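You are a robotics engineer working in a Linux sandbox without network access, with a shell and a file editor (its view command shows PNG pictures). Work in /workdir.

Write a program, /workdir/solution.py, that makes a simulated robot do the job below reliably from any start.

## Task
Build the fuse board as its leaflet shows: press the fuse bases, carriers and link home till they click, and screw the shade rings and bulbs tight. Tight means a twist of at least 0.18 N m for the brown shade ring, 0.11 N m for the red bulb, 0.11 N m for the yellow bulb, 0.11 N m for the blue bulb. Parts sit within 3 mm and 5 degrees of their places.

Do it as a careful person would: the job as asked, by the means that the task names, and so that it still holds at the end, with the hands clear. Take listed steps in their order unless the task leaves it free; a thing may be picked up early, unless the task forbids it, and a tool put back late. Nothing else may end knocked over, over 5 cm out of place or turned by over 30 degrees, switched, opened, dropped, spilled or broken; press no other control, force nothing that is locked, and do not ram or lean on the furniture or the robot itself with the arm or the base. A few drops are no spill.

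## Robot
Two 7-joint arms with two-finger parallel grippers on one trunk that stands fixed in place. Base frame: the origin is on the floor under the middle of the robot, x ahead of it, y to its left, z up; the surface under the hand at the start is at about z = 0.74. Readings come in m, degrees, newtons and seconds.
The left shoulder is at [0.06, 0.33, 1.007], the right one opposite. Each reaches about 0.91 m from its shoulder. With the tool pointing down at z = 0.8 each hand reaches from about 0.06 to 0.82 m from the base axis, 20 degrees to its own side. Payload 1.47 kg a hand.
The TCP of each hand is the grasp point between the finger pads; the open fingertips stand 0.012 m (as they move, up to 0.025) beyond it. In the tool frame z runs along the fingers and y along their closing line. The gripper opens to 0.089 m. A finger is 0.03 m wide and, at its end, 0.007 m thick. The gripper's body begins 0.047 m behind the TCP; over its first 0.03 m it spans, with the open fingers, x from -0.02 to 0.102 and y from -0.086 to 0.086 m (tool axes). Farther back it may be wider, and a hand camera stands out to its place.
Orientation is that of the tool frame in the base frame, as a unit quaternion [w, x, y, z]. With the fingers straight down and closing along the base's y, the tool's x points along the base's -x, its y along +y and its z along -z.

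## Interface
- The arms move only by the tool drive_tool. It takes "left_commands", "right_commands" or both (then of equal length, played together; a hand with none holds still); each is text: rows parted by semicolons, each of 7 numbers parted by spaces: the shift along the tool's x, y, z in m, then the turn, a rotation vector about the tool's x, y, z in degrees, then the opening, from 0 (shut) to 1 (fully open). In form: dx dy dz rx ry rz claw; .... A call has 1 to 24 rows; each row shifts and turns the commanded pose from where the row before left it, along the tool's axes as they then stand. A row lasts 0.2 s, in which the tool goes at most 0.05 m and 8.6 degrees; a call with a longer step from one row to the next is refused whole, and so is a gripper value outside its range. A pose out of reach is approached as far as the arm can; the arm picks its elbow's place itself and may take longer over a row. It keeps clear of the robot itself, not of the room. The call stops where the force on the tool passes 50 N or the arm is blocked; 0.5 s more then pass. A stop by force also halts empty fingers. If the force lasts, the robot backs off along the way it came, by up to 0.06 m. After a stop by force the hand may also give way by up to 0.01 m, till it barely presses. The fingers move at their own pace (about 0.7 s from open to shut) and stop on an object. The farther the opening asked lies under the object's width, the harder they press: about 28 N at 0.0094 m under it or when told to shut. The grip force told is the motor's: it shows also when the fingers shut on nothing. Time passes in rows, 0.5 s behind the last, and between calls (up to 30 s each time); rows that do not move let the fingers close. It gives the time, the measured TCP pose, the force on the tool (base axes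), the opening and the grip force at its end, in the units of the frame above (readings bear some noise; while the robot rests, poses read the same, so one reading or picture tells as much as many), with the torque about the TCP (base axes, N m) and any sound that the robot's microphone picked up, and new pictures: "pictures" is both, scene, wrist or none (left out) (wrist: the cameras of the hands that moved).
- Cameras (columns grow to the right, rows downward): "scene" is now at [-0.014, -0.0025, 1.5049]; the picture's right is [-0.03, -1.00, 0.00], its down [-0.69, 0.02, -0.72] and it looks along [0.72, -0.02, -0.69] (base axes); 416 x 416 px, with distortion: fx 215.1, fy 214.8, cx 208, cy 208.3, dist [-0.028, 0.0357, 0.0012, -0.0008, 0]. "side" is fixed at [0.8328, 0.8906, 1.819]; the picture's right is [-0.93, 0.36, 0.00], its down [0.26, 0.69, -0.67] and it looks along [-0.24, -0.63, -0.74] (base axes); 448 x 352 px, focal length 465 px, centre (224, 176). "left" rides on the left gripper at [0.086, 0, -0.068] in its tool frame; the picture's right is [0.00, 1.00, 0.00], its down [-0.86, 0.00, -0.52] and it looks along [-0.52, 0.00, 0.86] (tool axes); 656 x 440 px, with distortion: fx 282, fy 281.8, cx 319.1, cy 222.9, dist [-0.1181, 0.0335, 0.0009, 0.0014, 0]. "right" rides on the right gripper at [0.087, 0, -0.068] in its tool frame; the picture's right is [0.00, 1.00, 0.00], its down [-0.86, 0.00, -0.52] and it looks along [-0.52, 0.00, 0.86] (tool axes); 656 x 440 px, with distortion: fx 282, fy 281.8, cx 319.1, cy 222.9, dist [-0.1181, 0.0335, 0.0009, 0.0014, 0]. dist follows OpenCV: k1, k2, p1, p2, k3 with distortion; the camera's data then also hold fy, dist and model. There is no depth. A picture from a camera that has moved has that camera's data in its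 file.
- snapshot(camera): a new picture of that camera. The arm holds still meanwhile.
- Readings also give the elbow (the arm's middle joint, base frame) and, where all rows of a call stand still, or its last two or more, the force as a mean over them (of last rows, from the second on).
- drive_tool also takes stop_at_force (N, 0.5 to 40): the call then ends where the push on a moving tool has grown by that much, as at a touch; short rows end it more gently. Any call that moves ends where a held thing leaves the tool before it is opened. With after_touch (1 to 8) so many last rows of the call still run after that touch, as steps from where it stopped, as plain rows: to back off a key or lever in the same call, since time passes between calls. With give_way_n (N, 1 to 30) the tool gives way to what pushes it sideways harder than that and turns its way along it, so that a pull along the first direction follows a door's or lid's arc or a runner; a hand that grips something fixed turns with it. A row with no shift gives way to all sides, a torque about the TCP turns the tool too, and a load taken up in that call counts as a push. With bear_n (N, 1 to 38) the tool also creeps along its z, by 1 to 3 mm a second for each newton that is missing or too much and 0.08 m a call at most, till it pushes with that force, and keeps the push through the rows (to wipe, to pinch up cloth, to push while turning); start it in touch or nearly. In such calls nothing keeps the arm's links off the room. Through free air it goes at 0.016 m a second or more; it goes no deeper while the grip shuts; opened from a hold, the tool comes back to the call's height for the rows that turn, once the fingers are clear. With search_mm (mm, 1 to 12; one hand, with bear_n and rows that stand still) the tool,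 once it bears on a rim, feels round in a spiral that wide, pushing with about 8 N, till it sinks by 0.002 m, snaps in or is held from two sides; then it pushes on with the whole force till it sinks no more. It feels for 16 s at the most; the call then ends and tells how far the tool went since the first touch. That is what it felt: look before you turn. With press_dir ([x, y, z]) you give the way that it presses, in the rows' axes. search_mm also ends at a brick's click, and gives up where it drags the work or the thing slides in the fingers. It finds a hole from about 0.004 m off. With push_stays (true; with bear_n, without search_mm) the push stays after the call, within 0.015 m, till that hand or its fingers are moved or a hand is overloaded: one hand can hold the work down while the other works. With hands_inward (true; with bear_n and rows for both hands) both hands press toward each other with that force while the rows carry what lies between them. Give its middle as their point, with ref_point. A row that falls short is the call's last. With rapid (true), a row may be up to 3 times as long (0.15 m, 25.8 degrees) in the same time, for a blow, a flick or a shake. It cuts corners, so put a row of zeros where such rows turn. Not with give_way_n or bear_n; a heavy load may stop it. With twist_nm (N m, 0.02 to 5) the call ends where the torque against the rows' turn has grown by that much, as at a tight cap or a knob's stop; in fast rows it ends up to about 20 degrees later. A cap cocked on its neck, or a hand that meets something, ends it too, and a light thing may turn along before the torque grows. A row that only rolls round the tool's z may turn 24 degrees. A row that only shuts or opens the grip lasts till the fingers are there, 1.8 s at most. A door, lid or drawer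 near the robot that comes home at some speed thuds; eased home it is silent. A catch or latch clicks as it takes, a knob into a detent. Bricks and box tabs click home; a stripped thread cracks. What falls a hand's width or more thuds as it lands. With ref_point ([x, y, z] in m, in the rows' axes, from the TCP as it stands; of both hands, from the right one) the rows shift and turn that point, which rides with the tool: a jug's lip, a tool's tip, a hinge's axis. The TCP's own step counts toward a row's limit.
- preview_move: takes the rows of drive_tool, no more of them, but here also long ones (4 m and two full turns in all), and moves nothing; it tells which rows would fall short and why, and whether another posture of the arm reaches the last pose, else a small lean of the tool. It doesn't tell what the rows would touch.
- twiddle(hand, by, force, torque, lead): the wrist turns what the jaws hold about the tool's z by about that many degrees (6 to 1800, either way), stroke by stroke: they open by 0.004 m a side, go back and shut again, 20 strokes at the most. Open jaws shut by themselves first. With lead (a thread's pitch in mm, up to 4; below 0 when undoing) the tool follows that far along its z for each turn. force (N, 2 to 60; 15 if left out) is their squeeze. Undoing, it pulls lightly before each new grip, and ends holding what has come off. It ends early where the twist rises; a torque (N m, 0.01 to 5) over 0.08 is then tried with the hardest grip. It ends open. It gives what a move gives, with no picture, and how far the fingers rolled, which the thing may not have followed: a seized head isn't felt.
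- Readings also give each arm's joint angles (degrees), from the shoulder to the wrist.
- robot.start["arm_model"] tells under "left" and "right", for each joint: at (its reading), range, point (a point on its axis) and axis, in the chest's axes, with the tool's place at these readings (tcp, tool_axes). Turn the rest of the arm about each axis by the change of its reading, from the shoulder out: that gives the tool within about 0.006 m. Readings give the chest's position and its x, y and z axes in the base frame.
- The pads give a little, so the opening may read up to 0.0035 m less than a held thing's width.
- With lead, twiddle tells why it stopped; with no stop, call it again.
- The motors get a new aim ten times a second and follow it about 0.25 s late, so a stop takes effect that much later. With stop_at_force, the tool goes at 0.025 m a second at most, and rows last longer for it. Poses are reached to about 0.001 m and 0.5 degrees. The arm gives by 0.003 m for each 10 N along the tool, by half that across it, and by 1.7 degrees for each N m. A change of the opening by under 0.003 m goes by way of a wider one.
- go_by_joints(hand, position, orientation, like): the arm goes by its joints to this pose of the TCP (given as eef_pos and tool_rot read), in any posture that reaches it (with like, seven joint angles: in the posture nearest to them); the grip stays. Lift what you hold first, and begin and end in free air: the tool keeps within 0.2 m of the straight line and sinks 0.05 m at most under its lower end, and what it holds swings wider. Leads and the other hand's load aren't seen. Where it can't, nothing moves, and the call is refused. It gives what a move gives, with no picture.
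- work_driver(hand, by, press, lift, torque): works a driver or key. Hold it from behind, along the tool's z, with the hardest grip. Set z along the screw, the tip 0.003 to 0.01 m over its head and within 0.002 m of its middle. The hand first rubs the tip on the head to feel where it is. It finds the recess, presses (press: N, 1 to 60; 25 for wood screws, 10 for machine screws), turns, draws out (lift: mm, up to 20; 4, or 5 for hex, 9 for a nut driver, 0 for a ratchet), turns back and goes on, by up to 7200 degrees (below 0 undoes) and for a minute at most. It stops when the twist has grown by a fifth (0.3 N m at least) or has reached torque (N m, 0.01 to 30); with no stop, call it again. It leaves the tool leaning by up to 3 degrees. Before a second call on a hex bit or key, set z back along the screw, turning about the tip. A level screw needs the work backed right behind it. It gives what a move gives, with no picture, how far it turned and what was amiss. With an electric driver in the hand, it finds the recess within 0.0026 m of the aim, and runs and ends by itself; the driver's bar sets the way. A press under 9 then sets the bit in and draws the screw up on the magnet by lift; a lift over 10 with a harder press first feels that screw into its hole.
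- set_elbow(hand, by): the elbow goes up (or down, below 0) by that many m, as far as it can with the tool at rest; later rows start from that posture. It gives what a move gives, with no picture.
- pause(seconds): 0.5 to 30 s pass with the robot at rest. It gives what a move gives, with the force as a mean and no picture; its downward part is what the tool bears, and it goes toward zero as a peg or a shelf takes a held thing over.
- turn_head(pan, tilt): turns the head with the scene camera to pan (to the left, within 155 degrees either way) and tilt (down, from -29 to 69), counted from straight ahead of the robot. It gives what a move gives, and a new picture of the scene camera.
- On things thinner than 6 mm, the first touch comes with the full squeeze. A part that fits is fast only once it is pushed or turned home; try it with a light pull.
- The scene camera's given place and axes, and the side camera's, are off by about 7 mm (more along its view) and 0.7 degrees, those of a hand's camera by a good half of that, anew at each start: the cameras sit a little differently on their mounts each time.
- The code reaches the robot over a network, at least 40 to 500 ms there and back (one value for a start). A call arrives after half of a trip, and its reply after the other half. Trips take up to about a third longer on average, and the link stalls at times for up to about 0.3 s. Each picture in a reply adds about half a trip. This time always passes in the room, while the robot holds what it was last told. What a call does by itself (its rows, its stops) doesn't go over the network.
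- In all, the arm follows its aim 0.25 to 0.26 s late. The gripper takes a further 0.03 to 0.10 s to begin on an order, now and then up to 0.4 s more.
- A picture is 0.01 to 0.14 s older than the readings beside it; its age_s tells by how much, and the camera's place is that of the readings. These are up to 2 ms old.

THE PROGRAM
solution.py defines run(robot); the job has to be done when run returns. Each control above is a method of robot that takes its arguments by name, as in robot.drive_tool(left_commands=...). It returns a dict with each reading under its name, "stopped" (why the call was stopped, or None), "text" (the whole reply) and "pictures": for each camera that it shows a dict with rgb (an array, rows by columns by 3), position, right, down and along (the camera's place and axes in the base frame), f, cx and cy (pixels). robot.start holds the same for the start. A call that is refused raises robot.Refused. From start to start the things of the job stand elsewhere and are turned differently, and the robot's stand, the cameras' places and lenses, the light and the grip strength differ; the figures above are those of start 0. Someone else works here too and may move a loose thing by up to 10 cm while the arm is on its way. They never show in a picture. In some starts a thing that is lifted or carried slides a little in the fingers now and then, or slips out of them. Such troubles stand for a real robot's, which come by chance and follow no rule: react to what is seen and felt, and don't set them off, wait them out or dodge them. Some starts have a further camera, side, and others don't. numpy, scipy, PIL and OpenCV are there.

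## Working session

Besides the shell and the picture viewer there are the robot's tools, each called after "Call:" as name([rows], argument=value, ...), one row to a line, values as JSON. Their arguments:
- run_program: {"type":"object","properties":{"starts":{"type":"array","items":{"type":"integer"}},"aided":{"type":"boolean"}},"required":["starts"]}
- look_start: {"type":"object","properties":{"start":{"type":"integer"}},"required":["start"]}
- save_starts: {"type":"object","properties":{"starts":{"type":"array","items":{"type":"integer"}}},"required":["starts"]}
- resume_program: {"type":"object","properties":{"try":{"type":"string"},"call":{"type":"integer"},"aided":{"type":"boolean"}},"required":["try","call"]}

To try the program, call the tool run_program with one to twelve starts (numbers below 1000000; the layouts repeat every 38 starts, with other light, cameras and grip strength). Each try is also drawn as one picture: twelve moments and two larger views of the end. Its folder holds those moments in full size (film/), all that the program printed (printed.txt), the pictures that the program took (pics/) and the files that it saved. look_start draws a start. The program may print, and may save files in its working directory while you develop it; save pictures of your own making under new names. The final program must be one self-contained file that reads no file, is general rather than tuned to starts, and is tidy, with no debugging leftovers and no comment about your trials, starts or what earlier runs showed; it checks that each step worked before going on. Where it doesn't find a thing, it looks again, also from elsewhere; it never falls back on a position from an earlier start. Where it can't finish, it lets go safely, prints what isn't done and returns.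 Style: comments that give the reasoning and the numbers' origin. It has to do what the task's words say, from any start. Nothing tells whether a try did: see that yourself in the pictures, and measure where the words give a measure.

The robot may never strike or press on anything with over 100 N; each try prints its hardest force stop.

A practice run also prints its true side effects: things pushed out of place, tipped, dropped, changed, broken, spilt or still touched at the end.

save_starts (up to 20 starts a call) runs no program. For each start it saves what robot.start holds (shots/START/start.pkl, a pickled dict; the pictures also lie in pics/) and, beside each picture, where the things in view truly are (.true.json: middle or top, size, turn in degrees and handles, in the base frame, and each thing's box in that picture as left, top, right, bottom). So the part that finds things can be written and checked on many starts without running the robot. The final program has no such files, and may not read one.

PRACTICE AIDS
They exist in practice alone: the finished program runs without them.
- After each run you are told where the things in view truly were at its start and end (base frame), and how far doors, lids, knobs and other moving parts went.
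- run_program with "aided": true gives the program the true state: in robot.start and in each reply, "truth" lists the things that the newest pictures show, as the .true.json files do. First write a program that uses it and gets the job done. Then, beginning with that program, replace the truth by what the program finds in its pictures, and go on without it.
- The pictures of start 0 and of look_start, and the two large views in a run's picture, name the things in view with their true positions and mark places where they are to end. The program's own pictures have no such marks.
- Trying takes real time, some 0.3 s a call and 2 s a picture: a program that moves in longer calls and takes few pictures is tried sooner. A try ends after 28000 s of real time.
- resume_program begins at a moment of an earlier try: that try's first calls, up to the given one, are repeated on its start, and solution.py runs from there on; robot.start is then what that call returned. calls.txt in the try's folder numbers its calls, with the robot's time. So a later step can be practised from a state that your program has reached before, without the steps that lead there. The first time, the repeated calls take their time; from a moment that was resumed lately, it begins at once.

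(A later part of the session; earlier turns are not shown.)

```bash
cd /workdir; cat src/m2_arm.py src/m3_terrain.py
```

```text
# ---------------------------------------------------------------- arm and hand

FULL_GAP = 88.9
PAD_LENGTH, PAD_HALF_WIDTH = 38.0, 15.0
CAMERA = shift((86.5, 0, -67.5)) @ turn(Y, -31.1) @ turn(Z, 90)  # nominal mount, from the task's figures


def tip(gap):
    """How far the fingertips stand beyond the TCP: they swing on 55 mm links as the hand shuts."""
    return np.sqrt(55.0 ** 2 - (gap / 2 - 9.0) ** 2) - 30.04


def finger_points(gap):
    """The outside of both fingers in the tool frame: pads 7 thick, a rib behind them, then the links."""
    pad = np.vstack([grid(np.linspace(-15, 15, 5), (0, 7), [0]), grid((-15, 15), (0, 7), (-7, -15, -26, -38))])
    rib = grid((-8, 8), [13.5], (-11, -20, -30))
    link = np.vstack([grid((-14, 14), (0, 17), [-42]), grid((-8, 8), [26], [-51]), grid((-8, 8), [34], [-60])])
    side = np.vstack([pad, rib, link]) + (0, gap / 2, tip(gap))
    return np.vstack([side, side * (1, -1, 1)])


def palm_points(gap):
    """The rest of the hand in the tool frame: knuckles, body, the box on its back, camera and flange."""
    knuckle = grid((-8, 8), (-1, 1), [1]) * (1, 55 + 0.37 * gap, -35 - 0.37 * gap)
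    body = np.vstack([grid((-20, 0, 18, 36), np.linspace(-52, 52, 7), [-47]),
                      grid((-28, 37), np.linspace(-50, 50, 5), [-85]), grid((-20, 25), (-56, 56), (-70, -100))])
    back = grid([-58], (-16, 16), (-80, -100, -120))
    camera = np.array([(x, y, z) for x, z in ((73, -77), (86, -70), (99, -65), (113, -87), (55, -103)) for y in (-14, 14)])
    flange = np.vstack([circle(radius, z, 8)[:, :3] for radius, z in ((48, -150), (55, -200), (55, -290))])
    return np.vstack([knuckle, body, back, camera, flange])


SWIVEL = 28.0  # keeps the elbow's housing off the shelf, which may stand 120 mm beside the shoulder
# Balls that cover an arm's housings with all joints at zero: link, ahead, outward, up (from the shoulder), radius.
HOUSINGS = [(2, 26, 10, 150, 65), (2, 52, 0, 293, 65), (2, 52, 62, 293, 58), (3, -25, 0, 420, 58),
            (4, -25, 45, 550, 55), (4, -25, 45, 635, 55), (5, -101, 0, 635, 55)]


class Chain:
    """An arm's kinematics. The seventh freedom is fixed by swinging the elbow inward by SWIVEL."""

    def __init__(self, model, chest):
        self.range = np.array(model['range'], float)
        self.axes, self.points = unit(np.array(model['axis'], float)), 1000 * (np.array(model['point']) + chest)
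        self.tool = shift(1000 * (np.array(model['tcp']) + chest))
        self.tool[:3, :3] = Rotation.from_matrix(np.transpose(model['tool_axes'])).as_matrix()
        links = self.links(-np.array(model['at']))  # from here on everything refers to all joints at zero
        self.axes = np.array([link[:3, :3] @ axis for link, axis in zip(links, self.axes)])
        self.points = np.array([moved(link, point[None])[0] for link, point in zip(links, self.points)])
        self.tool = links[6] @ self.tool
        self.shoulder, elbow, wrist = self.points[[0, 3, 4]]
        self.upper, self.fore = elbow - self.shoulder, wrist - elbow
        self.wrist_out, _, self.wrist_down = abs(origin(self.tool) - wrist)
        self.outward = np.sign(self.shoulder[1])

    def links(self, joints):
        poses = [np.eye(4)]
        for i in range(7):
            poses.append(poses[-1] @ turn_about(self.points[i], self.axes[i], joints[..., i]))
        return poses[1:]

    def forward(self, joints):
        """The tool's pose and the middles of the housings."""
        links = self.links(joints)
        middles = [moved(links[i], self.shoulder + [(x, y * self.outward, z)]) for i, x, y, z, _ in HOUSINGS]
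        return links[6] @ self.tool, np.concatenate(middles, -2)

    def solve(self, tools):
        """Joint angles for an array of tool poses, and a strain that is inf where they are out of reach."""
        def roll_axis(link, direction):  # a link's roll axis misses the elbow, so it is askew to the link
            return unit(link[2] * direction - link[0] * np.cross(side, direction))

        z, swivel = tools[:, :3, 2], np.radians(-self.outward * SWIVEL)
        flange = origin(tools) - self.wrist_down * z
        upper, fore = length(self.upper), length(self.fore)
        wrist = flange - self.wrist_out * unit((flange - self.shoulder) * (1, 1, 0))
        for _ in range(14):  # the wrist sits off the tool's axis, on the side that the forearm decides
            span = length(wrist - self.shoulder)
            out = (wrist - self.shoulder) / span[:, None]
            side = unit(np.cross(Z, out))
            side = np.cos(swivel) * side - np.sin(swivel) * np.cross(out, side)
            bend = np.arccos(np.clip((upper ** 2 + span ** 2 - fore ** 2) / (2 * upper * span), -1, 1))[:, None]
            elbow = self.shoulder + upper * (np.cos(bend) * out + np.sin(bend) * np.cross(out, side))
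            hinge = np.cross(roll_axis(self.fore, wrist - elbow), z)
            spread = length(hinge)
            hinge = unit(hinge) * np.where(dot(hinge, side) < 0, -1, 1)[:, None]
            miss = flange - self.wrist_out * np.cross(z, hinge) - wrist
            wrist = wrist + 0.8 * miss
        raised = roll_axis(self.upper, elbow - self.shoulder)
        joints, rotation = np.zeros((len(tools), 7)), np.eye(3)
        for i, (start, end) in enumerate(((Y, np.cross(Z, raised)), (Z, raised), (Y, side), (self.fore, wrist - elbow),
                                          (Y, hinge), (self.tool[:3, 2], z), (self.tool[:3, 0], tools[:, :3, 0]))):
            axis, start = rotation @ self.axes[i], rotation @ start
            joints[:, i] = np.degrees(np.arctan2(dot(np.cross(start, end), axis), dot(start, end)))
            rotation = rotation @ turn(self.axes[i], joints[:, i])[:, :3, :3]
        # The model is good to 6 mm, and a stretched arm or a straight wrist follows lines badly.
        spare = upper + fore - span
        room = np.minimum(joints - self.range[:, 0], self.range[:, 1] - joints).min(1)
        fine = (length(miss) < 1) & (spare > 9) & (span > 230) & (spread > 0.3) & (room > 8) & (abs(joints[:, 4]) < 95)
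        strain = np.maximum(1 - spare / 35, 0) + np.maximum(1 - spread / 0.5, 0) + np.maximum(1 - room / 30, 0)
        return joints, np.where(fine, strain, np.inf)

class Terrain:
    """The height of everything on the bench, on a 1 mm grid in the board's frame. Whatever lies
    below that height counts as solid, which suits a hand that always comes from above."""
    LOW, SIZE = np.array([-560, -640]), (1000, 1400)

    def __init__(self, board, parts=()):
        self.to_board = inv(board)
        ahead = np.arange(self.SIZE[0])[:, None] + self.LOW[0] - LEAFLET_FOOT
        heights = np.full(self.SIZE, TABLE_TOP, np.float32) + np.float32(LEAFLET_SLOPE * np.maximum(ahead, 0))
        self.surfaces = np.full(self.SIZE, UNKNOWN, np.uint8)
        for box, surface in BENCH:
            (x0, y0), (x1, y1) = np.maximum(np.reshape(box[:4], (2, 2)).T - self.LOW, 0).astype(int)
            heights[x0:x1, y0:y1] = np.maximum(heights[x0:x1, y0:y1], box[5])
            self.surfaces[x0:x1, y0:y1] = surface
        discs = [((LAMP_ROW, y), *step) for y in COLUMNS.values() for step in HOLDER_STEPS]
        for centre, radius, top in discs + [(hole, 15, MAT_TOP + 3) for hole in RACK_HOLES]:
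            for plan, value in ((heights, top), (self.surfaces, UNKNOWN)):
                cv2.circle(plan, np.round(centre - self.LOW)[::-1].astype(int), round(radius), value, -1)
        for part in parts:
            index, z = self.cells(moved(part.pose, part.kind.shape.skin))
            np.maximum.at(heights, index, z + 0.5)
        discs = {gap: cv2.getStructuringElement(cv2.MORPH_ELLIPSE, (2 * gap + 1,) * 2) for gap in (2, 7)}
        self.heights = {0: heights, **{gap: cv2.dilate(heights, disc) for gap, disc in discs.items()}}

    def cells(self, points):
        points = moved(self.to_board, points)
        index = np.clip(points[..., :2] - self.LOW, 0, np.array(self.SIZE) - 1).astype(int)
        return (index[..., 0], index[..., 1]), points[..., 2]

    def above(self, points, gap):
        """Each point's height over all that stands within `gap` (0, 2 or 7 mm) of it sideways."""
        index, z = self.cells(points)
        return np.minimum(z - self.heights[gap][index], self.off_shelf(points) - gap)

    def off_shelf(self, points):
        return (moved(self.to_board, points)[..., :2] - (SHELF_END, SHELF_FACE)).max(-1)

    def arm_room(self, housings):
        """Room left for the arm's housings, which are high up, so that only shelf and leaflets matter."""
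        radii = np.array(HOUSINGS)[:, 4]
        return np.minimum(self.off_shelf(housings) - radii, self.above(housings, 7) - 2 * radii).min(-1)

    def hand_room(self, tools, opening):
        """Room left (mm, below 0 where it is too tight) for the hand at work, with its fingers near things."""
        return np.minimum(self.above(moved(tools, finger_points(opening)), 2).min(-1) - 1.5,
                          self.above(moved(tools, palm_points(opening)), 7).min(-1) - 6)

    def travel_room(self, tools, points):
        """The same for points that ride on the tool while the arm travels."""
        return self.above(moved(tools, points), 7).min(-1) - 10
```

```bash
cd /workdir; cat src/m4_view.py src/m5_find.py
```

```text
# ---------------------------------------------------------------- pictures

def sample(image, pixels, mode=cv2.INTER_LINEAR):
    """The image's values at an array of pixel places of any shape."""
    flat = pixels.reshape(-1, 2).astype(np.float32)
    table = np.resize(flat, (len(flat) // 1000 + 1, 1000, 2))
    values = cv2.remap(image, table, None, mode, borderMode=cv2.BORDER_REPLICATE)
    return values.reshape((-1,) + image.shape[2:])[:len(flat)].reshape(pixels.shape[:-1] + image.shape[2:])


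def hull_of(pixels):
    return cv2.convexHull(np.round(np.clip(pixels, -3000, 3000)).astype(np.int32))


class View:
    """A picture with its camera. A hand camera's place is the tool's reading times the arm's mount."""

    def __init__(self, picture, arm=None):
        self.rgb, self.arm = picture['rgb'], arm
        self.focal = np.array([picture['f'], picture.get('fy', picture['f'])])
        self.centre = np.array([picture['cx'], picture['cy']])
        self.distortion = np.array(picture.get('dist', np.zeros(5)), float)
        self.hidden = np.zeros(self.rgb.shape[:2], np.uint8)
        if arm is None:
            self.fixed = shift(1000 * np.array(picture['position']))
            self.fixed[:3, :3] = np.column_stack([picture['right'], picture['down'], picture['along']])
        else:
            self.tool, self.gap = arm.pose, arm.gap
            self.hide_hand()

    @property
    def camera(self):
        return self.fixed if self.arm is None else self.tool @ self.arm.mount

    def hide_hand(self):
        self.hidden[:] = 0
        inner, end = self.gap / 2, tip(self.gap)
        boxes = [(-16, 16, inner - 0.3, inner + 8, end - 39, end + 0.5), (-10, 10, inner, inner + 14, end - 45, end - 10),
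                 (-16, 16, inner - 8, inner + 22, end - 58, end - 38), (-10, 10, inner, inner + 50, end - 80, end - 48),
                 (-20, 37, 0, 55, -60, -46)]
        for box, side in itertools.product(boxes, (1, -1)):
            points = grid(*[np.linspace(box[i], box[i + 1], 4) for i in (0, 2, 4)]) * (1, side, 1)
            cv2.fillConvexPoly(self.hidden, hull_of(self.project(moved(self.tool, points))), 1)
        self.hidden[:3] = self.hidden[-3:] = self.hidden[:, :3] = self.hidden[:, -3:] = 1
        self.hidden = cv2.dilate(self.hidden, np.ones((5, 5), np.uint8))

    def project(self, points):
        camera = self.camera
        local = (points - origin(camera)) @ camera[:3, :3]
        flat = local[..., :2] / np.maximum(local[..., 2:], 1)
        k1, k2, p1, p2, _ = self.distortion
        r2 = np.minimum(dot(flat, flat), 4)[..., None]
        skew = (flat @ (p2, p1))[..., None]
        return (flat * (1 + k1 * r2 + k2 * r2 ** 2 + 2 * skew) + r2 * (p2, p1)) * self.focal + self.centre

    def sees(self, points):
        return sample(self.hidden, self.project(points), cv2.INTER_NEAREST) == 0

    def backdrop(self, bench):
        """For each pixel, the surface of the bare bench that it would show, and that surface's height."""
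        rows, columns = self.hidden.shape
        lens = np.array([[self.focal[0], 0, self.centre[0]], [0, self.focal[1], self.centre[1]], [0, 0, 1]])
        pixels = grid(np.arange(0.5, rows, 2), np.arange(0.5, columns, 2))[:, None, ::-1]
        flat = cv2.undistortPointsIter(pixels, lens, self.distortion, None, None, (cv2.TERM_CRITERIA_COUNT, 12, 0))
        camera = bench.to_board @ self.camera
        rays = np.c_[flat[:, 0], np.ones(len(flat))] @ camera[:3, :3].T
        slopes = np.float32(rays[:, 1::-1] / np.maximum(-rays[:, 2:], 0.01)).reshape(rows // 2, columns // 2, 2)
        surface, height = np.zeros(slopes.shape[:2], np.uint8), np.zeros(slopes.shape[:2], np.int8)
        for z in range(int(TABLE_TOP), 48, 3):  # from the bottom up, so that the highest hit stays
            cells = slopes * np.float32(camera[2, 3] - z) + np.float32(camera[1::-1, 3] - bench.LOW[::-1] - 0.5)
            hit = cv2.remap(bench.heights[0], cells, None, cv2.INTER_NEAREST, borderValue=TABLE_TOP) >= z - 1
            surface[hit], height[hit] = cv2.remap(bench.surfaces, cells, None, cv2.INTER_NEAREST)[hit], z
        surface[cv2.morphologyEx(surface, cv2.MORPH_GRADIENT, np.ones((3, 3), np.uint8)) > 0] = UNKNOWN
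        return (cv2.resize(plan, (columns, rows), interpolation=cv2.INTER_NEAREST) for plan in (surface, height))

    def classify(self, bench):
        """Sorts the pixels by colour. Ratios of the channels do not change with shading, and taking them
        against the table's removes the camera's cast; the limits lie midway between the measured classes."""
        surface, self.floor = self.backdrop(bench)
        surface[self.hidden > 0] = UNKNOWN
        red, green, blue = np.moveaxis(np.log(cv2.GaussianBlur(self.rgb, (0, 0), 0.8) + np.float32(8)), -1, 0)
        colour = np.dstack([red - green, blue - green, green])
        as_table = (colour - (surface == MAT)[..., None] * np.float32(MAT_COLOUR))[::4, ::4]
        known = np.isin(surface, (TABLE, MAT))[::4, ::4]
        if known.sum() > 300:
            self.arm.table_colour = np.median(as_table[known], 0)
        local = np.zeros_like(as_table) + self.arm.table_colour
        for limit in (0.8, 0.3):  # the light is uneven, so follow the bare surface over some 30 pixels
            weight = np.float32(known & np.all(abs(as_table - local) < (0.06, 0.05, limit), 2))[..., None]
            local += cv2.GaussianBlur(weight * (as_table - local), (0, 0), 7) / (cv2.GaussianBlur(weight, (0, 0), 7)[..., None] + 0.02)
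        warm, cold, bright = np.moveaxis(colour - cv2.resize(local, surface.shape[::-1]), -1, 0)
        white = cold - warm
        rules = [(self.hidden > 0, UNSURE), (warm > 0.6, RED), ((cold < -0.45) & (warm < 0.25), YELLOW), (cold > 0.3, BLUE),
                 (warm < -0.25, BARE), ((warm > 0.25) & (cold < -0.15), BARE), (bright < -0.95, DARK),
                 ((white < -0.1) & np.isin(surface, (BOARD, WOOD)), BARE), (bright < -0.55, GREY), (white < -0.13, UNSURE),
                 ((surface == MAT) | (white > 0.05), LIGHT), ((surface == TABLE) & (bright > 0.18), LIGHT),
                 ((surface == TABLE) & (white < 0.03) & (bright > -0.2), BARE)]
        self.labels = np.select(*zip(*rules), UNSURE).astype(np.uint8)
        self.plain = (surface != UNKNOWN) & ((surface != BOARD) | (self.floor == 0))  # where nothing but a part has a part's colour

    def render(self, shape, pose):
        """A picture of the shape's colours, 0 where it is not."""
        points = moved(pose, shape.skin)
        depth = length(points - origin(self.camera))
        size = int(1.5 * self.focal[0] / depth.min()) + 1
        order = np.argsort(-depth)
        pixels = self.project(points[order])[:, None] + grid(range(size), range(size)) + 1 - size / 2
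        x, y = np.clip(pixels, 0, np.array(self.hidden.shape[::-1]) - 1).astype(int).T
        picture = np.zeros_like(self.hidden)
        picture[y.T, x.T] = shape.skin_colours[order, None]
        return picture

    def match(self, edges, radius, lines=False):
        """Looks across each edge point, `radius` pixels either way, for the strongest step in colour (or
        bright line). Returns how its pixel moves with the point, how far off it lies, and its strength."""
        points, pixels = edges[:, :3], self.project(edges[:, :3])
        slopes = (self.project(points[:, None] + 0.1 * np.eye(3)) - pixels[:, None]) / 0.1
        along = unit(np.sum(edges[:, 3:6, None] * slopes, 1))
        across = along[:, ::-1] * (-1, 1)
        steps = np.arange(-radius - 2, radius + 2.1, 0.5)
        places = pixels[:, None] + steps[:, None] * across[:, None]
        strips = places + np.array([-1, 0, 1])[:, None, None, None] * along[:, None]
        profile = sample(self.rgb, strips).mean(0)
        profile = (profile[:, :-2] + 2 * profile[:, 1:-1] + profile[:, 2:]) / 4
        if lines:
            grey = profile[..., 1:].mean(2)
            strength = np.maximum(grey[:, 3:-3] - np.maximum(grey[:, :-6], grey[:, 6:]), 0)
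        else:
            strength = length(profile[:, 4:-2] - profile[:, 2:-4])
        steps = steps[4:-4]
        peaks = (strength[:, 1:-1] >= strength[:, :-2]) & (strength[:, 1:-1] > strength[:, 2:])
        best = np.argmax(peaks * strength[:, 1:-1] * np.exp(-(steps[1:-1] / radius) ** 2), 1)
        rows = np.arange(len(edges))
        a, b, c = (strength[rows, best + i] for i in range(3))
        offset = steps[best + 1] + 0.25 * np.clip((a - c) / np.minimum(a - 2 * b + c, -1e-6), -2, 2)
        return np.sum(slopes * across[:, None], 2), offset, b * peaks[rows, best]


def solve_robustly(rows, offsets, scale, prior, back):
    """Least squares that discounts outliers beyond `scale` pixels. `prior` holds the inverse spreads
    of the unknowns, and `back` the step that would lead to their expected values."""
    step = np.zeros(rows.shape[1])
    for softness in (4, 2, 1, 1):
        weights = 1 / (1 + ((offsets - rows @ step) / (scale * softness)) ** 2)
        normal = (rows.T * weights) @ rows + np.diag(prior ** 2)
        step = np.linalg.solve(normal, (rows.T * weights) @ offsets + prior ** 2 * back)
    return step, offsets - rows @ step


def spot_board(view, centre, reach, cell):
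    """Slides a colour sketch of the board over the picture, redrawn as if seen from above at the
    board's height. Returns how well it matches (up to 1) and the board's pose."""
    def spread(half_x, half_y):
        xs, ys = np.arange(-half_x, half_x + 1, cell), np.arange(-half_y, half_y + 1, cell)
        return grid(xs, ys, [0]).reshape(len(xs), len(ys), 3)

    ground, patch = spread(135 + reach, 200 + reach) + centre, spread(135, 200)
    rgb = np.log(sample(view.rgb, view.project(ground)) + np.float32(8))
    tint = (rgb[..., [0, 2]] - rgb[..., [1]]) * view.sees(ground)[..., None]
    best = -1, None
    for yaw in np.arange(-24, 25, 2):
        x, y, _ = np.moveaxis(moved(turn(Z, -yaw), patch), -1, 0)
        sketch = np.where(((abs(x) < 100) & (abs(y) < 155))[..., None], (0.55, -0.5), (-0.45, -0.15))
        for column, tab in zip(COLUMNS.values(), ((1.3, 0), (0.15, -1.4), (-0.6, 0.6))):
            sketch[(abs(x - TAB_ROW) < 6) & (abs(y - column) < 14)] = tab
            sketch[np.hypot(x - LAMP_ROW, y - column) < 24] = 0.2, -0.1
        scores = cv2.matchTemplate(tint.astype(np.float32), sketch.astype(np.float32), cv2.TM_CCOEFF_NORMED)
        at = np.unravel_index(scores.argmax(), scores.shape)
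        if scores[at] > best[0]:
            best = scores[at], shift(ground[at] - patch[0, 0]) @ turn(Z, yaw)
    return best


PRINTED_LINES = np.vstack([rectangle((FUSE_ROW, y, 0), *half, 8) for y, half in
                           zip(COLUMNS.values(), ((42.7, 19.75), (34.65, 16.26), (27.67, 13.14)))])
BOARD_EDGES = np.vstack([rectangle((0, 0, 0), 100, 155, 10)] +
                        [rectangle((TAB_ROW, y, 0), 6.2, 14.2, 5) for y in COLUMNS.values()])


def fit_board(views, board, radii, terrain, arms=()):
    """Fits the board's pose, and the camera mounts of the given arms, to the board's print and rim.
    Returns the pose and the share of the edge points that then lie within 0.7 pixels."""
    for radius in radii:
        rows, offsets, tried = [], [], 0
        for view, (edges, lines) in itertools.product(views, ((PRINTED_LINES, True), (BOARD_EDGES, False))):
            edges = carried(board, edges)
            edges = edges[view.sees(edges[:, :3]) & in_sight(view, edges[:, :3], terrain)]
            if len(edges) < 5:
                continue
            slopes, offset, strength = view.match(edges, radius, lines)
            row = np.zeros((len(edges), 4 + 6 * len(arms)))
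            row[:, :3], row[:, 3] = slopes, np.radians(np.cross(edges[:, :3] - origin(board), slopes)[:, 2])
            if view.arm in arms:
                at, camera = 4 + 6 * arms.index(view.arm), view.camera
                row[:, at:at + 3] = -slopes @ camera[:3, :3]
                row[:, at + 3:at + 6] = -np.radians(np.cross(edges[:, :3] - origin(camera), slopes) @ camera[:3, :3])
            rows.append(row[strength > 5])
            offsets.append(offset[strength > 5])
            tried += len(edges)
        if tried < 40:
            return board, 0.0
        prior = np.array([0.1, 0.1, 0.5 if arms else 1e3, 1] + [0.5, 0.5, 0.5, 2, 2, 2] * len(arms))
        step, rest = solve_robustly(np.vstack(rows), np.concatenate(offsets), max(radius / 6, 0.35), prior, 0)
        board = shift(step[:3]) @ board @ turn(Z, step[3])
        for arm, change in zip(arms, step[4:].reshape(-1, 6)):
            arm.mount = arm.mount @ shift(change[:3]) @ turn(change[3:])
    return board, np.sum(abs(rest) < 0.7) / tried


def carried(pose, edges):
    return np.hstack([moved(pose, edges[:, :3]), edges[:, 3:6] @ pose[:3, :3].T])


def in_sight(view, points, terrain):
    """Which points have nothing of the terrain between them and the camera."""
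    rays = points[:, None] + unit(origin(view.camera) - points)[:, None] * np.arange(4, 130, 4)[:, None]
    return terrain.above(rays, 0).min(1) > -1


# ---------------------------------------------------------------- finding parts

# How much a pixel's label (columns) speaks for a surface of some colour (rows) being there.
LIKENESS = np.array([[0, 0, 0, 0, 0, 0, 0, 0],
                     [0, 1, -0.6, 0.4, -0.2, 0, -0.2, -2],
                     [0, 0, 1, 0.8, -0.6, 0, -0.6, -2],
                     [0, 0.8, 0.3, 1, -0.3, -0.3, -0.3, -1.5],
                     [0, -0.4, -0.4, -0.3, 1, -1, -1, -2],
                     [0, -0.4, -0.4, -0.3, -1, 1, -1, -2],
                     [0, -0.4, -0.4, -0.3, -1, -1, 1, -2]], np.float32)


class Part:
    """A part that has been found; `home` is set once it sits on the board."""

    def __init__(self, kind, pose, quality=0.0):
        self.kind, self.pose, self.quality, self.home = kind, pose, quality, None


class Votes:
    """For each 3 mm cell of a box in the board's frame, how far the pictures agree on a part's colour there."""
    CELL = 3.0

    def __init__(self, views, box, bench):
        axes = [np.arange(box[i], box[i + 1], self.CELL) for i in (0, 2, 4)]
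        self.frame = inv(bench.to_board) @ shift(box[0::2])
        self.size = np.array([len(axis) for axis in axes])
        self.volumes = {colour: np.zeros(self.size, np.float32) for colour in (LIGHT, DARK, RED, YELLOW, BLUE)}
        likeness = np.hstack([np.minimum(LIKENESS, 0), LIKENESS])
        for layer, z in enumerate(axes[2]):
            points = moved(inv(bench.to_board), grid(*axes[:2], [z]))
            counts = np.zeros((len(points), 16), np.float32)
            for view in views:
                near = np.flatnonzero(length(points - origin(view.camera)) < 450)
                if len(near):
                    planes = np.dstack([view.labels + np.uint8(8) * view.plain, view.floor.view(np.uint8), view.hidden])
                    code, floor, hidden = sample(planes, view.project(points[near]), cv2.INTER_NEAREST).T
                    counts[near, code] += (hidden == 0) & (floor.view(np.int8) < z + 3)
            buried = bench.above(points, 0) < -2
            for colour, volume in self.volumes.items():
                mean = counts @ likeness[colour] / (counts.sum(1) + 1)
                volume[..., layer] = np.where(buried, -1, np.maximum(mean, -1)).reshape(self.size[:2])

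    def score(self, shape, poses):
        """High where the shape lies in cells of its colour and is surrounded by others."""
        def mean(points):
            cells = moved(inv(self.frame) @ poses, points) / self.CELL
            return ndimage.map_coordinates(self.volumes[shape.colour], cells.T, order=1, cval=-1).mean(0)
        return mean(shape.core) - 0.4 * mean(shape.shell)

    def clear(self, part):
        """Takes a found part out of the vote, with the cells above it that its outlines enclose."""
        cells = np.round(moved(inv(self.frame) @ part.pose, part.kind.shape.skin) / self.CELL).astype(int)
        cells = cells[np.all((cells >= 0) & (cells < self.size), 1)]
        footprint = np.zeros(self.size[:2], bool)
        footprint[cells[:, 0], cells[:, 1]] = True
        footprint = ndimage.binary_dilation(ndimage.binary_fill_holes(footprint))
        for volume in self.volumes.values():
            volume[footprint] = np.minimum(volume[footprint], -0.3)

    def guesses(self, kind, count, random):
        """Tries the shape at every likely place in every way that it can lie, and polishes the best."""
        shape, volume = kind.shape, np.pad(self.volumes[kind.shape.colour], 18, constant_values=-1)
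        blurred = ndimage.uniform_filter(np.maximum(volume, 0), 15 if kind.stage in (2, 3) else 5)[18:-18:2, 18:-18:2, 18:-18:2]
        likely = np.argsort(-blurred.ravel())[:min(6000, np.sum(blurred > 0.3 * blurred.max()))]
        seeds = 2 * np.array(np.unravel_index(likely, blurred.shape)).T
        if not len(seeds):
            return []
        strides = np.array(volume.strides) // volume.itemsize
        starts, found = (seeds + 18) @ strides, []
        for rest in kind.rests:
            offsets = np.round(moved(rest, np.vstack([shape.core, shape.shell])) / self.CELL).astype(int) @ strides
            few = np.argpartition(-volume.take(offsets[:12, None] + starts).sum(0), min(60, len(starts) - 1))[:60]
            values = volume.take(offsets[:, None] + starts[few])
            scores = values[:70].mean(0) - 0.4 * values[70:].mean(0)
            found += [(scores[i], seeds[few[i]], rest) for i in np.argsort(-scores)[:12 if shape.round else 4]]
        found.sort(key=lambda entry: -entry[0])
        poses = self.frame @ np.array([shift(self.CELL * seed) @ rest for _, seed, rest in found])
        guesses = []
        while len(poses) and len(guesses) < count:
            pose = poses[0]
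            same_place = length(origin(poses) - origin(pose)) < 16
            crowded = sum(length(origin(other) - origin(pose)) < 25 for other in guesses) >= (1 if shape.round else 3)
            poses = poses[~(same_place & (crowded | (difference(kind, poses, pose)[1] < 25)))]
            for spread in (3, 2.5, 2, 1.5, 1, 0.7):
                steps = random.normal(0, spread, (2, 80, 3))
                trials = pose @ shift(steps[0]) @ turn(steps[1], 2.5)
                best = np.argsort(-self.score(shape, trials))[:6]
                pose = pose @ shift(steps[0, best].mean(0)) @ turn(steps[1, best].mean(0), 2.5)
            guesses.append(pose)
        return guesses


def difference(kind, poses, pose):
    """Distance and angle between poses of a part, leaving out turns that make no difference to it."""
    relative = inv(pose) @ poses
    yaw = np.degrees(np.arccos(np.minimum(abs(relative[..., 1, 1]), 1)))
    return length(origin(relative)), np.maximum(lean(relative), 0 if kind.shape.round else yaw)


def good_views(views, shape, pose, terrain, count=6):
    """The nearest pictures that show most of the part."""
    points = moved(pose, shape.core)
    shown = np.array([np.mean(view.sees(points) & in_sight(view, points, terrain)) for view in views])
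    cost = np.array([length(origin(view.camera) - origin(pose)) for view in views]) / np.maximum(shown, 0.01)
    return [views[i] for i in np.argsort(cost)[:count] if shown[i] > 0.4 and cost[i] < 750]


def fit_part(shape, pose, views, terrain, radii, spreads=(10,) * 3 + (15,) * 3, axes=np.eye(3)):
    """Pulls the shape's edges onto the pictures' edges. `spreads` tell how far the pose may be off, in mm
    along and degrees about the given axes. Returns the pose and the share of edge points that agree."""
    total, share = np.zeros(6), 0.0
    for radius in radii:
        rows, offsets, tried = [], [], 0
        for view in views:
            edges = carried(pose, shape.outline(moved(inv(pose), origin(view.camera)[None])[0]))
            edges = edges[view.sees(edges[:, :3]) & in_sight(view, edges[:, :3], terrain)]
            if len(edges):
                slopes, offset, strength = view.match(edges, radius)
                row = np.hstack([slopes @ axes, np.radians(np.cross(edges[:, :3] - origin(pose), slopes)) @ axes])
                rows.append(row[strength > 4])
                offsets.append(offset[strength > 4])
                tried += len(edges)
        if tried < 12:
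            return pose, 0.0
        step, rest = solve_robustly(np.vstack(rows), np.concatenate(offsets), max(radius / 5, 0.4), 1 / np.array(spreads), -total)
        pose = shift(axes @ step[:3]) @ turn_about(origin(pose), axes @ step[3:]) @ pose
        total, share = total + step, np.sum(abs(rest) < 0.8) / tried
    return pose, share


def colour_match(shape, pose, views, terrain):
    """How well the part's colours agree with the pictures (up to 1), and how much of its colour spills round it."""
    agreement, spill = [[0]], [[0]]
    for view in views:
        picture = view.render(shape, pose)
        core, edge, ring = (cv2.morphologyEx(picture, way, np.ones((size, size), np.uint8)) > 0
                            for way, size in ((cv2.MORPH_ERODE, 3), (cv2.MORPH_DILATE, 3), (cv2.MORPH_DILATE, 9)))
        core &= (view.hidden == 0) & (view.floor < (terrain.to_board @ pose)[2, 3] + 5)
        likeness = LIKENESS[picture[core], view.labels[core]]
        agreement.append(np.minimum(likeness, np.where(view.plain[core], 1, 0.3)))
        spill.append(view.labels[ring & ~edge & view.plain] == shape.colour)
    return np.concatenate(agreement).mean(), np.concatenate(spill).mean()


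def examine(kind, guess, views, bench, tilt=15.0):
    """Fits a guess to the pictures and rates it by its edges and colours and by how it rests on the bench."""
    shape, views = kind.shape, good_views(views, kind.shape, guess, bench)
    if len(views) < 2:
        return Part(kind, guess)
    pose, share = fit_part(shape, guess, views, bench, (7, 5, 4, 3, 2, 2), (10, 10, 10, tilt, tilt, 15))
    agreement, spill = colour_match(shape, pose, views, bench)
    clearance = np.percentile(bench.above(moved(pose, shape.skin[::3]), 0), 0.1)
    resting = np.interp(clearance, (-9, -3, 2.5, 6), (0, 1, 1, 0.75))
    usual = 0.9 if lean(pose) > 45 and kind.stage in (0, 2, 3) else 1.05 if tilt < 1 else 1
    part = Part(kind, pose, share * np.interp(agreement, (-0.3, 0.3, 1), (0, 0.85, 1)) * (1 - spill) * resting * usual)
    part.info = np.array([share, agreement, spill, clearance, len(views)])
    return part


def best_posture(part, views, bench):
    """A part's outline may be much the same when it lies another way, so try those ways too."""
    kind, pose = part.kind, part.pose
    middle = moved(pose, np.array([GLOBE if kind.stage == 4 else (0, 0, 0)]))[0]
    level = shift(middle) @ upright(pose[:3, 2]) @ shift(-middle) @ pose
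    if kind.stage == 4:
        others = turn_about(middle, unit(circle(1, 0, 6)[:, :3]), np.full(6, 77.0)) @ level if lean(pose) > 30 else []
    else:
        others = [pose @ turn(Y, angle) for angle in ((90, 180, 270), (-30, 30), (180,), (180,))[kind.stage]]
    parts = [part, examine(kind, level, views, bench, 0.02)] + [examine(kind, other, views, bench) for other in others]
    return max(parts, key=lambda part: part.quality)


def search(kinds, views, box, bench, known):
    """Finds parts of the given kinds (a kind may be listed several times) in a box of the board's frame.
    Bulky kinds go first and only sure fits are taken at first, as a small shape also fits inside a big part."""
    votes, random = Votes(views, np.array(box), bench), np.random.default_rng(0)
    kinds, found = sorted(kinds, key=lambda kind: (kind.shape.colour == DARK, -kind.shape.cells.astype(bool).sum())), []
    for part in known:
        votes.clear(part)
    for limit, count in ((0.62, 3), (0.55, 8), (0.45, 12)):
        for kind in list(kinds):
            parts = [examine(kind, guess, views, bench) for guess in votes.guesses(kind, count, random)]
            parts = [part for part in parts if all(length(origin(part.pose - other.pose)) > 15 for other in known + found)]
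            best = max(parts, key=lambda part: part.quality, default=None)
            if best and best.quality > 0.25:
                best = best_posture(best, views, bench)
            if best and best.quality > limit:
                kinds.remove(kind)
                found.append(best)
                votes.clear(best)
    return found
```

```bash
cd /workdir; cat src/m6_motion.py src/x_survey.py; cat tmp/ld.py tmp/a7.py tmp/all7.sh tmp/fake.py
```

```text
# ---------------------------------------------------------------- moving an arm

PARKED = 145, 48, -150, 130, 12, 98  # the hand high up in front of its shoulder, clear of the other arm's work


class Arm:
    """One arm with its hand and camera: readings, straight moves, and checked travel by the joints."""

    def __init__(self, job, name):
        self.job, self.name, self.mount = job, name, CAMERA
        self.chain = Chain(job.reading['arm_model'][name], np.array(job.reading['chest position']))
        self.opening = self.gap  # the gap last asked for
        self.part, self.grip = None, None  # what it holds, and the tool's pose in that part's frame

    def read(self, key):
        return np.array(self.job.reading[f'{self.name}_{key}'], float)

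    @property
    def pose(self):
        pose = shift(1000 * self.read('eef_pos'))
        pose[:3, :3] = Rotation.from_quat(np.roll(self.read('tool_rot'), -1)).as_matrix()
        return pose

    @property
    def gap(self):
        return 1000 * float(self.read('finger_gap'))

    @property
    def joints(self):
        return self.read('joint angles')

    def drive(self, poses, openings=None, **options):
        """Runs through the poses, one a row, from where the tool stands. Returns the last reply."""
        openings = np.broadcast_to(self.opening if openings is None else openings, len(poses))
        steps = inv(np.array([self.pose, *poses[:-1]])) @ np.array(poses)
        rows = np.c_[origin(steps) / 1000, turn_of(steps), np.clip(openings / 89, 0, 1)]
        self.opening = openings[-1]
        for batch in np.array_split(rows, (len(rows) + 23) // 24):
            text = ';'.join(' '.join(f'{value:.5f}' for value in row) for row in batch)
            reply = self.job.call('drive_tool', **{f'{self.name}_commands': text}, **options)
            if reply['stopped']:
                break
        return reply

    def line(self, target, step=25.0, start=None):
        """Poses along the straight way to the target, at most `step` mm and 8 degrees apart."""
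        start = self.pose if start is None else start
        way, angles = origin(target) - origin(start), turn_of(inv(start) @ target)
        count = int(max(length(way) / step, length(angles) / 8)) + 1
        shares = np.linspace(0, 1, count + 1)[1:, None]
        return list(shift(shares * way) @ start @ turn(shares * angles))

    def slide(self, target, step=25.0, **options):
        return self.drive(self.line(target, step), **options)

    def settle(self, target):
        """Takes out what the motors left over; a move ends up to 1 mm off, the readings are good to 0.1."""
        for _ in range(3):
            error = inv(self.pose) @ target
            if length(origin(error)) < 0.35 and length(turn_of(error)) < 0.4:
                break
            self.slide(target)

    def set_gap(self, opening):
        return self.drive([self.pose], opening)

    def load_points(self):
        """Points on the hand and on what it holds, in the tool frame."""
        points = [finger_points(self.gap), palm_points(self.gap)]
        return np.vstack(points + ([moved(inv(self.grip), self.part.kind.shape.sparse)] if self.part else []))

    def postures(self, tools, terrain):
        """Joint angles and strain for tool poses; the strain is inf where the arm's links would touch."""
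        joints, strain = self.chain.solve(tools)
        fine = np.isfinite(strain)
        strain[fine] += np.where(terrain.arm_room(self.chain.forward(joints[fine])[1]) > 0, 0, np.inf)
        return joints, strain

    def leg_is_clear(self, start, end, terrain, points):
        count = int(abs(end - start).max() / 6 + abs(end - start)[:4].max()) + 3
        tools, housings = self.chain.forward(np.linspace(start, end, count))
        other = self.job.other(self)
        other_tool, bodies = other.chain.forward(other.joints)
        bodies = np.vstack([bodies, moved(other_tool, np.outer((0, -90, -180), Z))])
        apart = length(np.concatenate([moved(tools, points[::8]), housings], 1)[:, :, None] - bodies).min((1, 2))
        rooms = np.array([terrain.travel_room(tools, points), terrain.arm_room(housings), apart - 125])
        return np.all(rooms.min(1) >= np.minimum(rooms[:, [0, -1]].min(1) - 1, 0))  # or no tighter than at its ends

    def travel(self, target, joints, terrain):
        """Goes by the joints, as low as it safely can, so that a part that slips does not fall far.
        Pitching the whole arm up about the shoulder lifts the hand even at the end of its reach."""
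        def lifts(tool):
            axis = unit(np.cross(origin(tool) - self.chain.shoulder, Z))
            postures, strain = self.postures(turn_about(self.chain.shoulder, axis, angles) @ tool, terrain)
            return [(0, [])] + [(angles[i], [postures[i]]) for i in np.flatnonzero(np.isfinite(strain))]

        angles, points = np.array([1, 3, 6, 10, 16, 25, 40]), self.load_points()
        ways = sorted(itertools.product(lifts(self.pose), lifts(target)), key=lambda way: way[0][0] + way[1][0])
        for (_, first), (_, last) in ways:
            route = [self.joints, *first, *last, joints]
            if all(self.leg_is_clear(a, b, terrain, points) for a, b in zip(route, route[1:])):
                for posture in route[1:-1]:
                    self.leg(posture)
                return self.leg(joints, target)
        raise Trouble(f'no clear way for the {self.name} arm')

    def leg(self, joints, target=None, splits=3):
        """One move by the joints. The robot refuses a swing that dips or strays far, so that goes in halves."""
        tools = self.chain.forward(np.linspace(self.joints, joints, 9))[0]
        way, target = origin(tools), tools[-1] if target is None else target
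        stray = length(way - np.linspace(way[0], way[-1], 9)).max()
        if not splits or (stray < 120 and way[:, 2].min() > way[[0, -1], 2].min() - 30):
            try:
                reply = self.job.call('go_by_joints', hand=self.name, position=(origin(target) / 1000).tolist(),
                                      orientation=quaternion(target), like=joints.tolist())
                if reply['stopped'] or length(origin(self.pose) - origin(target)) > 8:
                    raise Trouble(f'the {self.name} arm was stopped: {reply["stopped"]}')
                return
            except self.job.robot.Refused:
                if not splits:
                    raise Trouble(f'the {self.name} arm refused a move')
        self.leg((self.joints + joints) / 2, splits=splits - 1)
        self.leg(joints, target, splits - 1)

    def tuck(self):
        """Parks the arm from any first posture. The hand stays high while the upper arm is nearly upright."""
        first = self.joints[0]
        for posture in ((first, 0, 15 - first, 100, 0, 80), (PARKED[0], 12, -140, 100, 0, 85), PARKED):
            self.leg(np.r_[posture, self.joints[6]])

    def picture(self):
        self.job.call('pause', seconds=0.5)  # a picture is up to 0.14 s old, so the arm has to be at rest
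        return View(self.job.call('snapshot', camera=self.name)['pictures'][self.name], self)

    def look(self, spot, offset, terrain, wrist=None):
        """A picture of a spot from about `offset` away, with the last joint near `wrist` if that is given.
        The spot comes 12 degrees off the camera's axis, on the side that the fingers leave free."""
        homeward = unit((self.chain.shoulder - spot - offset) * (1, 1, 0))
        pulls, rolls = grid(np.arange(0, 241, 30), np.arange(0, 360, 15)).T
        eyes = spot + offset + pulls[:, None] * homeward
        sight = unit(spot - eyes)
        aimed = turn(unit(np.cross(Z, sight + 1e-4 * X)), np.degrees(np.arccos(sight[:, 2])))
        tools = shift(eyes) @ aimed @ turn(Z, rolls) @ turn(X, -12) @ inv(self.mount)
        joints, cost = self.postures(tools, terrain)
        cost += pulls / 30 + abs(joints - self.joints)[:, :6].max(1) / 60
        cost += abs(joints[:, 6] - (self.joints[6] if wrist is None else wrist)) / 60
        cost[terrain.travel_room(tools, self.load_points()) < 10] = np.inf
        best = np.argmin(cost)
        if np.isinf(cost[best]):
            raise Trouble('no place to look from')
        self.travel(tools[best], joints[best], terrain)
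        return self.picture()

    def park(self, terrain):
        joints = np.r_[PARKED, self.joints[6]]
        if abs(joints - self.joints).max() > 5:
            self.travel(self.chain.forward(joints)[0], joints, terrain)

SURVEY = {'left': [(-170, 20), (-170, 180), (-170, 340), (-30, 380), (-30, 220), (110, 360), (110, 210), (110, 50)],
          'right': [(-210, -80), (-210, -250), (-190, -410), (-60, -250), (-50, -420), (100, -420), (100, -270), (110, -110)]}

class Job:
    def __init__(self, robot):
        self.robot, self.reading = robot, robot.start
        self.arms = [Arm(self, 'left'), Arm(self, 'right')]
        self.parts = []

    def call(self, name, **arguments):
        reply = getattr(self.robot, name)(**arguments)
        if name == 'go_by_joints':
            d = abs(np.array(reply[arguments['hand'] + '_joint angles']) - arguments['like'])
            if d.max() > 12: print('posture off', d.round(), np.round(arguments['like']))
        if 'left_eef_pos' in reply:
            self.reading = reply
        return reply

    def other(self, arm):
        return self.arms[1 - self.arms.index(arm)]

    def on_board(self, *point):
        return moved(self.board, np.array([point], float))[0]

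def run(robot):
    import pickle, time
    job = Job(robot)
    score, job.board = spot_board(View(robot.start['pictures']['scene']), np.array([620, 0, 782]), 220, 4)
    job.board = shift(origin(job.board))
    ter = Terrain(job.board, [])
    views = []
    for arm in job.arms:
        arm.tuck()
    for arm, side in zip(job.arms, (1, -1)):
        spot = job.on_board(-15, 20 * side, 0)
        mine = []
        for (dx, dy), wrist in (((-70, 0), 120), ((0, 90), 40), ((40, 10), -40), ((-60, -60), -120)):
            mine.append(arm.look(spot, np.array([dx, dy * side, 225]), ter, wrist))
            if len(mine) == 1 and side == 1:
                score, job.board = spot_board(mine[0], origin(job.board), 60, 2)
                ter = Terrain(job.board, [])
        views += mine
        job.board, share = fit_board(views, job.board, (12, 9, 6, 4, 3, 2), ter, job.arms[:1 + (side < 0)])
        ter = Terrain(job.board, [])
        for x, y in SURVEY[arm.name]:
            try:
                views.append(arm.look(job.on_board(x, y, MAT_TOP), np.array([0, 0, 280]), ter))
            except Trouble as e: print(x, y, e)
        arm.park(ter)
    job.board, share = fit_board(views, job.board, (3, 2, 2), ter, job.arms)
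    print(share, origin(job.board).round(2), turn_of(job.board).round(2), job.reading['time_s'], time.process_time())
    pickle.dump(dict(board=job.board, mounts={a.name: a.mount for a in job.arms}, views=[dict(hand=v.arm.name, tool=v.tool, gap=v.gap,
        pic=dict(png=cv2.imencode('.png', v.rgb)[1], f=v.focal[0], fy=v.focal[1], cx=v.centre[0], cy=v.centre[1], dist=v.distortion)) for v in views]), open('survey.pkl', 'wb'))
import pickle,time,sys,types
np.set_printoptions(suppress=True,precision=2,linewidth=170)
def load_views(f):
    D=pickle.load(open(f,'rb')); arms={h:types.SimpleNamespace(name=h,mount=m) for h,m in D['mounts'].items()}; V=[]
    for d in D['views']:
        a=arms[d['hand']]; a.pose=d['tool']; a.gap=d['gap']; p=dict(d['pic']); p['rgb']=cv2.imdecode(p['png'],1); V.append(View(p,a))
    return D['board'],V
def mosaic(ims,nc,f='tmp/a.png',w=None):
    ims=[np.ascontiguousarray(i[...,::-1]) for i in ims]
    if w: ims=[cv2.resize(i,(w,w*i.shape[0]//i.shape[1]),interpolation=cv2.INTER_AREA) for i in ims]
    while len(ims)%nc: ims.append(ims[0]*0)
    cv2.imwrite(f,np.vstack([np.hstack(ims[i:i+nc]) for i in range(0,len(ims),nc)]))
PAL=np.array([[60,60,60],[255,255,255],[120,0,160],[150,150,200],[255,0,0],[255,220,0],[0,80,255],[0,110,60]],np.uint8)
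sys.path.insert(0,'/workdir/tmp')
from t import truth
def match_truth(part,T):
    c=[t for t in T if t['name'].endswith(part.kind.name)]
    t=min(c,key=lambda t:length(1000*np.array(t['centre'])-origin(part.pose)))
    return origin(part.pose)-1000*np.array(t['centre']), lean(part.pose), t['tilt']
def crop(v,shape,pose,half=55,z=3,labels=False,draw=True):
    c=np.round(v.project(origin(pose))).astype(int); src=PAL[v.labels] if labels else v.rgb
    M=np.float32([[z,0,z*(half-c[0])+(z-1)/2],[0,z,z*(half-c[1])+(z-1)/2]]); im=cv2.warpAffine(src,M,(2*half*z,2*half*z),flags=cv2.INTER_NEAREST if labels else cv2.INTER_CUBIC)
    if draw:
        e=carried(pose,shape.outline(moved(inv(pose),origin(v.camera)[None])[0])); sl,off,st=v.match(e,2)
        for p,o,k in zip(v.project(e[:,:3]),off,st):
            q=M@np.r_[p,1]; cv2.circle(im,(int(round(q[0])),int(round(q[1]))),1,(0,255,0) if abs(o)<0.8 and k>4 else (255,0,255),-1)
    return im
def kind_of(t,K):
    return next(k for k in K if t['name'].endswith(k.name))
def true_pose(t): return shift(1000*np.array(t['centre']))@turn(Z,t['yaw'])
exec(open('tmp/lib.py').read()); exec(open('tmp/ld.py').read())
K=kit(); ALL=[k for k in K for h in k.homes]
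for s in map(int,sys.argv[1:]):
    t0=time.time(); board,V=load_views(f'data/{s}.pkl'); b=Terrain(board); T=truth(s)
    for v in V: v.classify(b)
    F=search(ALL,V,[-350,250,-530,425,-45,55],b,[])
    print('start',s,len(F),round(time.time()-t0,1),'missing',[k.name for k in K if sum(p.kind is k for p in F)<len(k.homes)],'maxerr',max(length(match_truth(p,T)[0]) for p in F).round(1))
    for p in F:
        d,l,tl=match_truth(p,T)
        if p.quality<0.6 or length(d)>1.7 or abs(l-tl)>6: print('   ',p.kind.name,f'{p.quality:.2f}',p.info,d,f'{l:.0f}/{tl}',origin(b.to_board@p.pose).round())
    pickle.dump((board,[(p.kind.name,p.pose,p.quality) for p in F]),open(f'data/found{s}.pk','wb'))
cd /workdir; (python3 tmp/a7.py 0 1 2 3 4 5 6 7 8 > tmp/o1.txt 2>&1 &  python3 tmp/a7.py 9 10 11 12 16 18 27 33 35 > tmp/o2.txt 2>&1; wait); cat tmp/o1.txt tmp/o2.txt | head -70
class Fake:
    """kinematic stand-in for the robot"""
    class Refused(Exception): pass
    def __init__(s,n):
        s.start=pickle.load(open(f'shots/{n}/start.pkl','rb')); s.r=dict(s.start); s.r['stopped']=None; s.log=[]
        s.ch={h:Chain(s.start['arm_model'][h],np.array(s.start['chest position'])) for h in ('left','right')}
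    def go_by_joints(s,hand,position,orientation,like):
        q0=np.array(s.r[hand+'_joint angles']); T,H=s.ch[hand].forward(np.linspace(q0,like,20)); s.log.append((hand,q0,np.array(like),origin(T),H))
        s.r=dict(s.r); s.r[hand+'_joint angles']=like; s.r[hand+'_eef_pos']=position; s.r[hand+'_tool_rot']=orientation; return s.r
    def pause(s,seconds): return s.r
    def snapshot(s,camera): return s.start if False else dict(pictures=s.start['pictures'])
```

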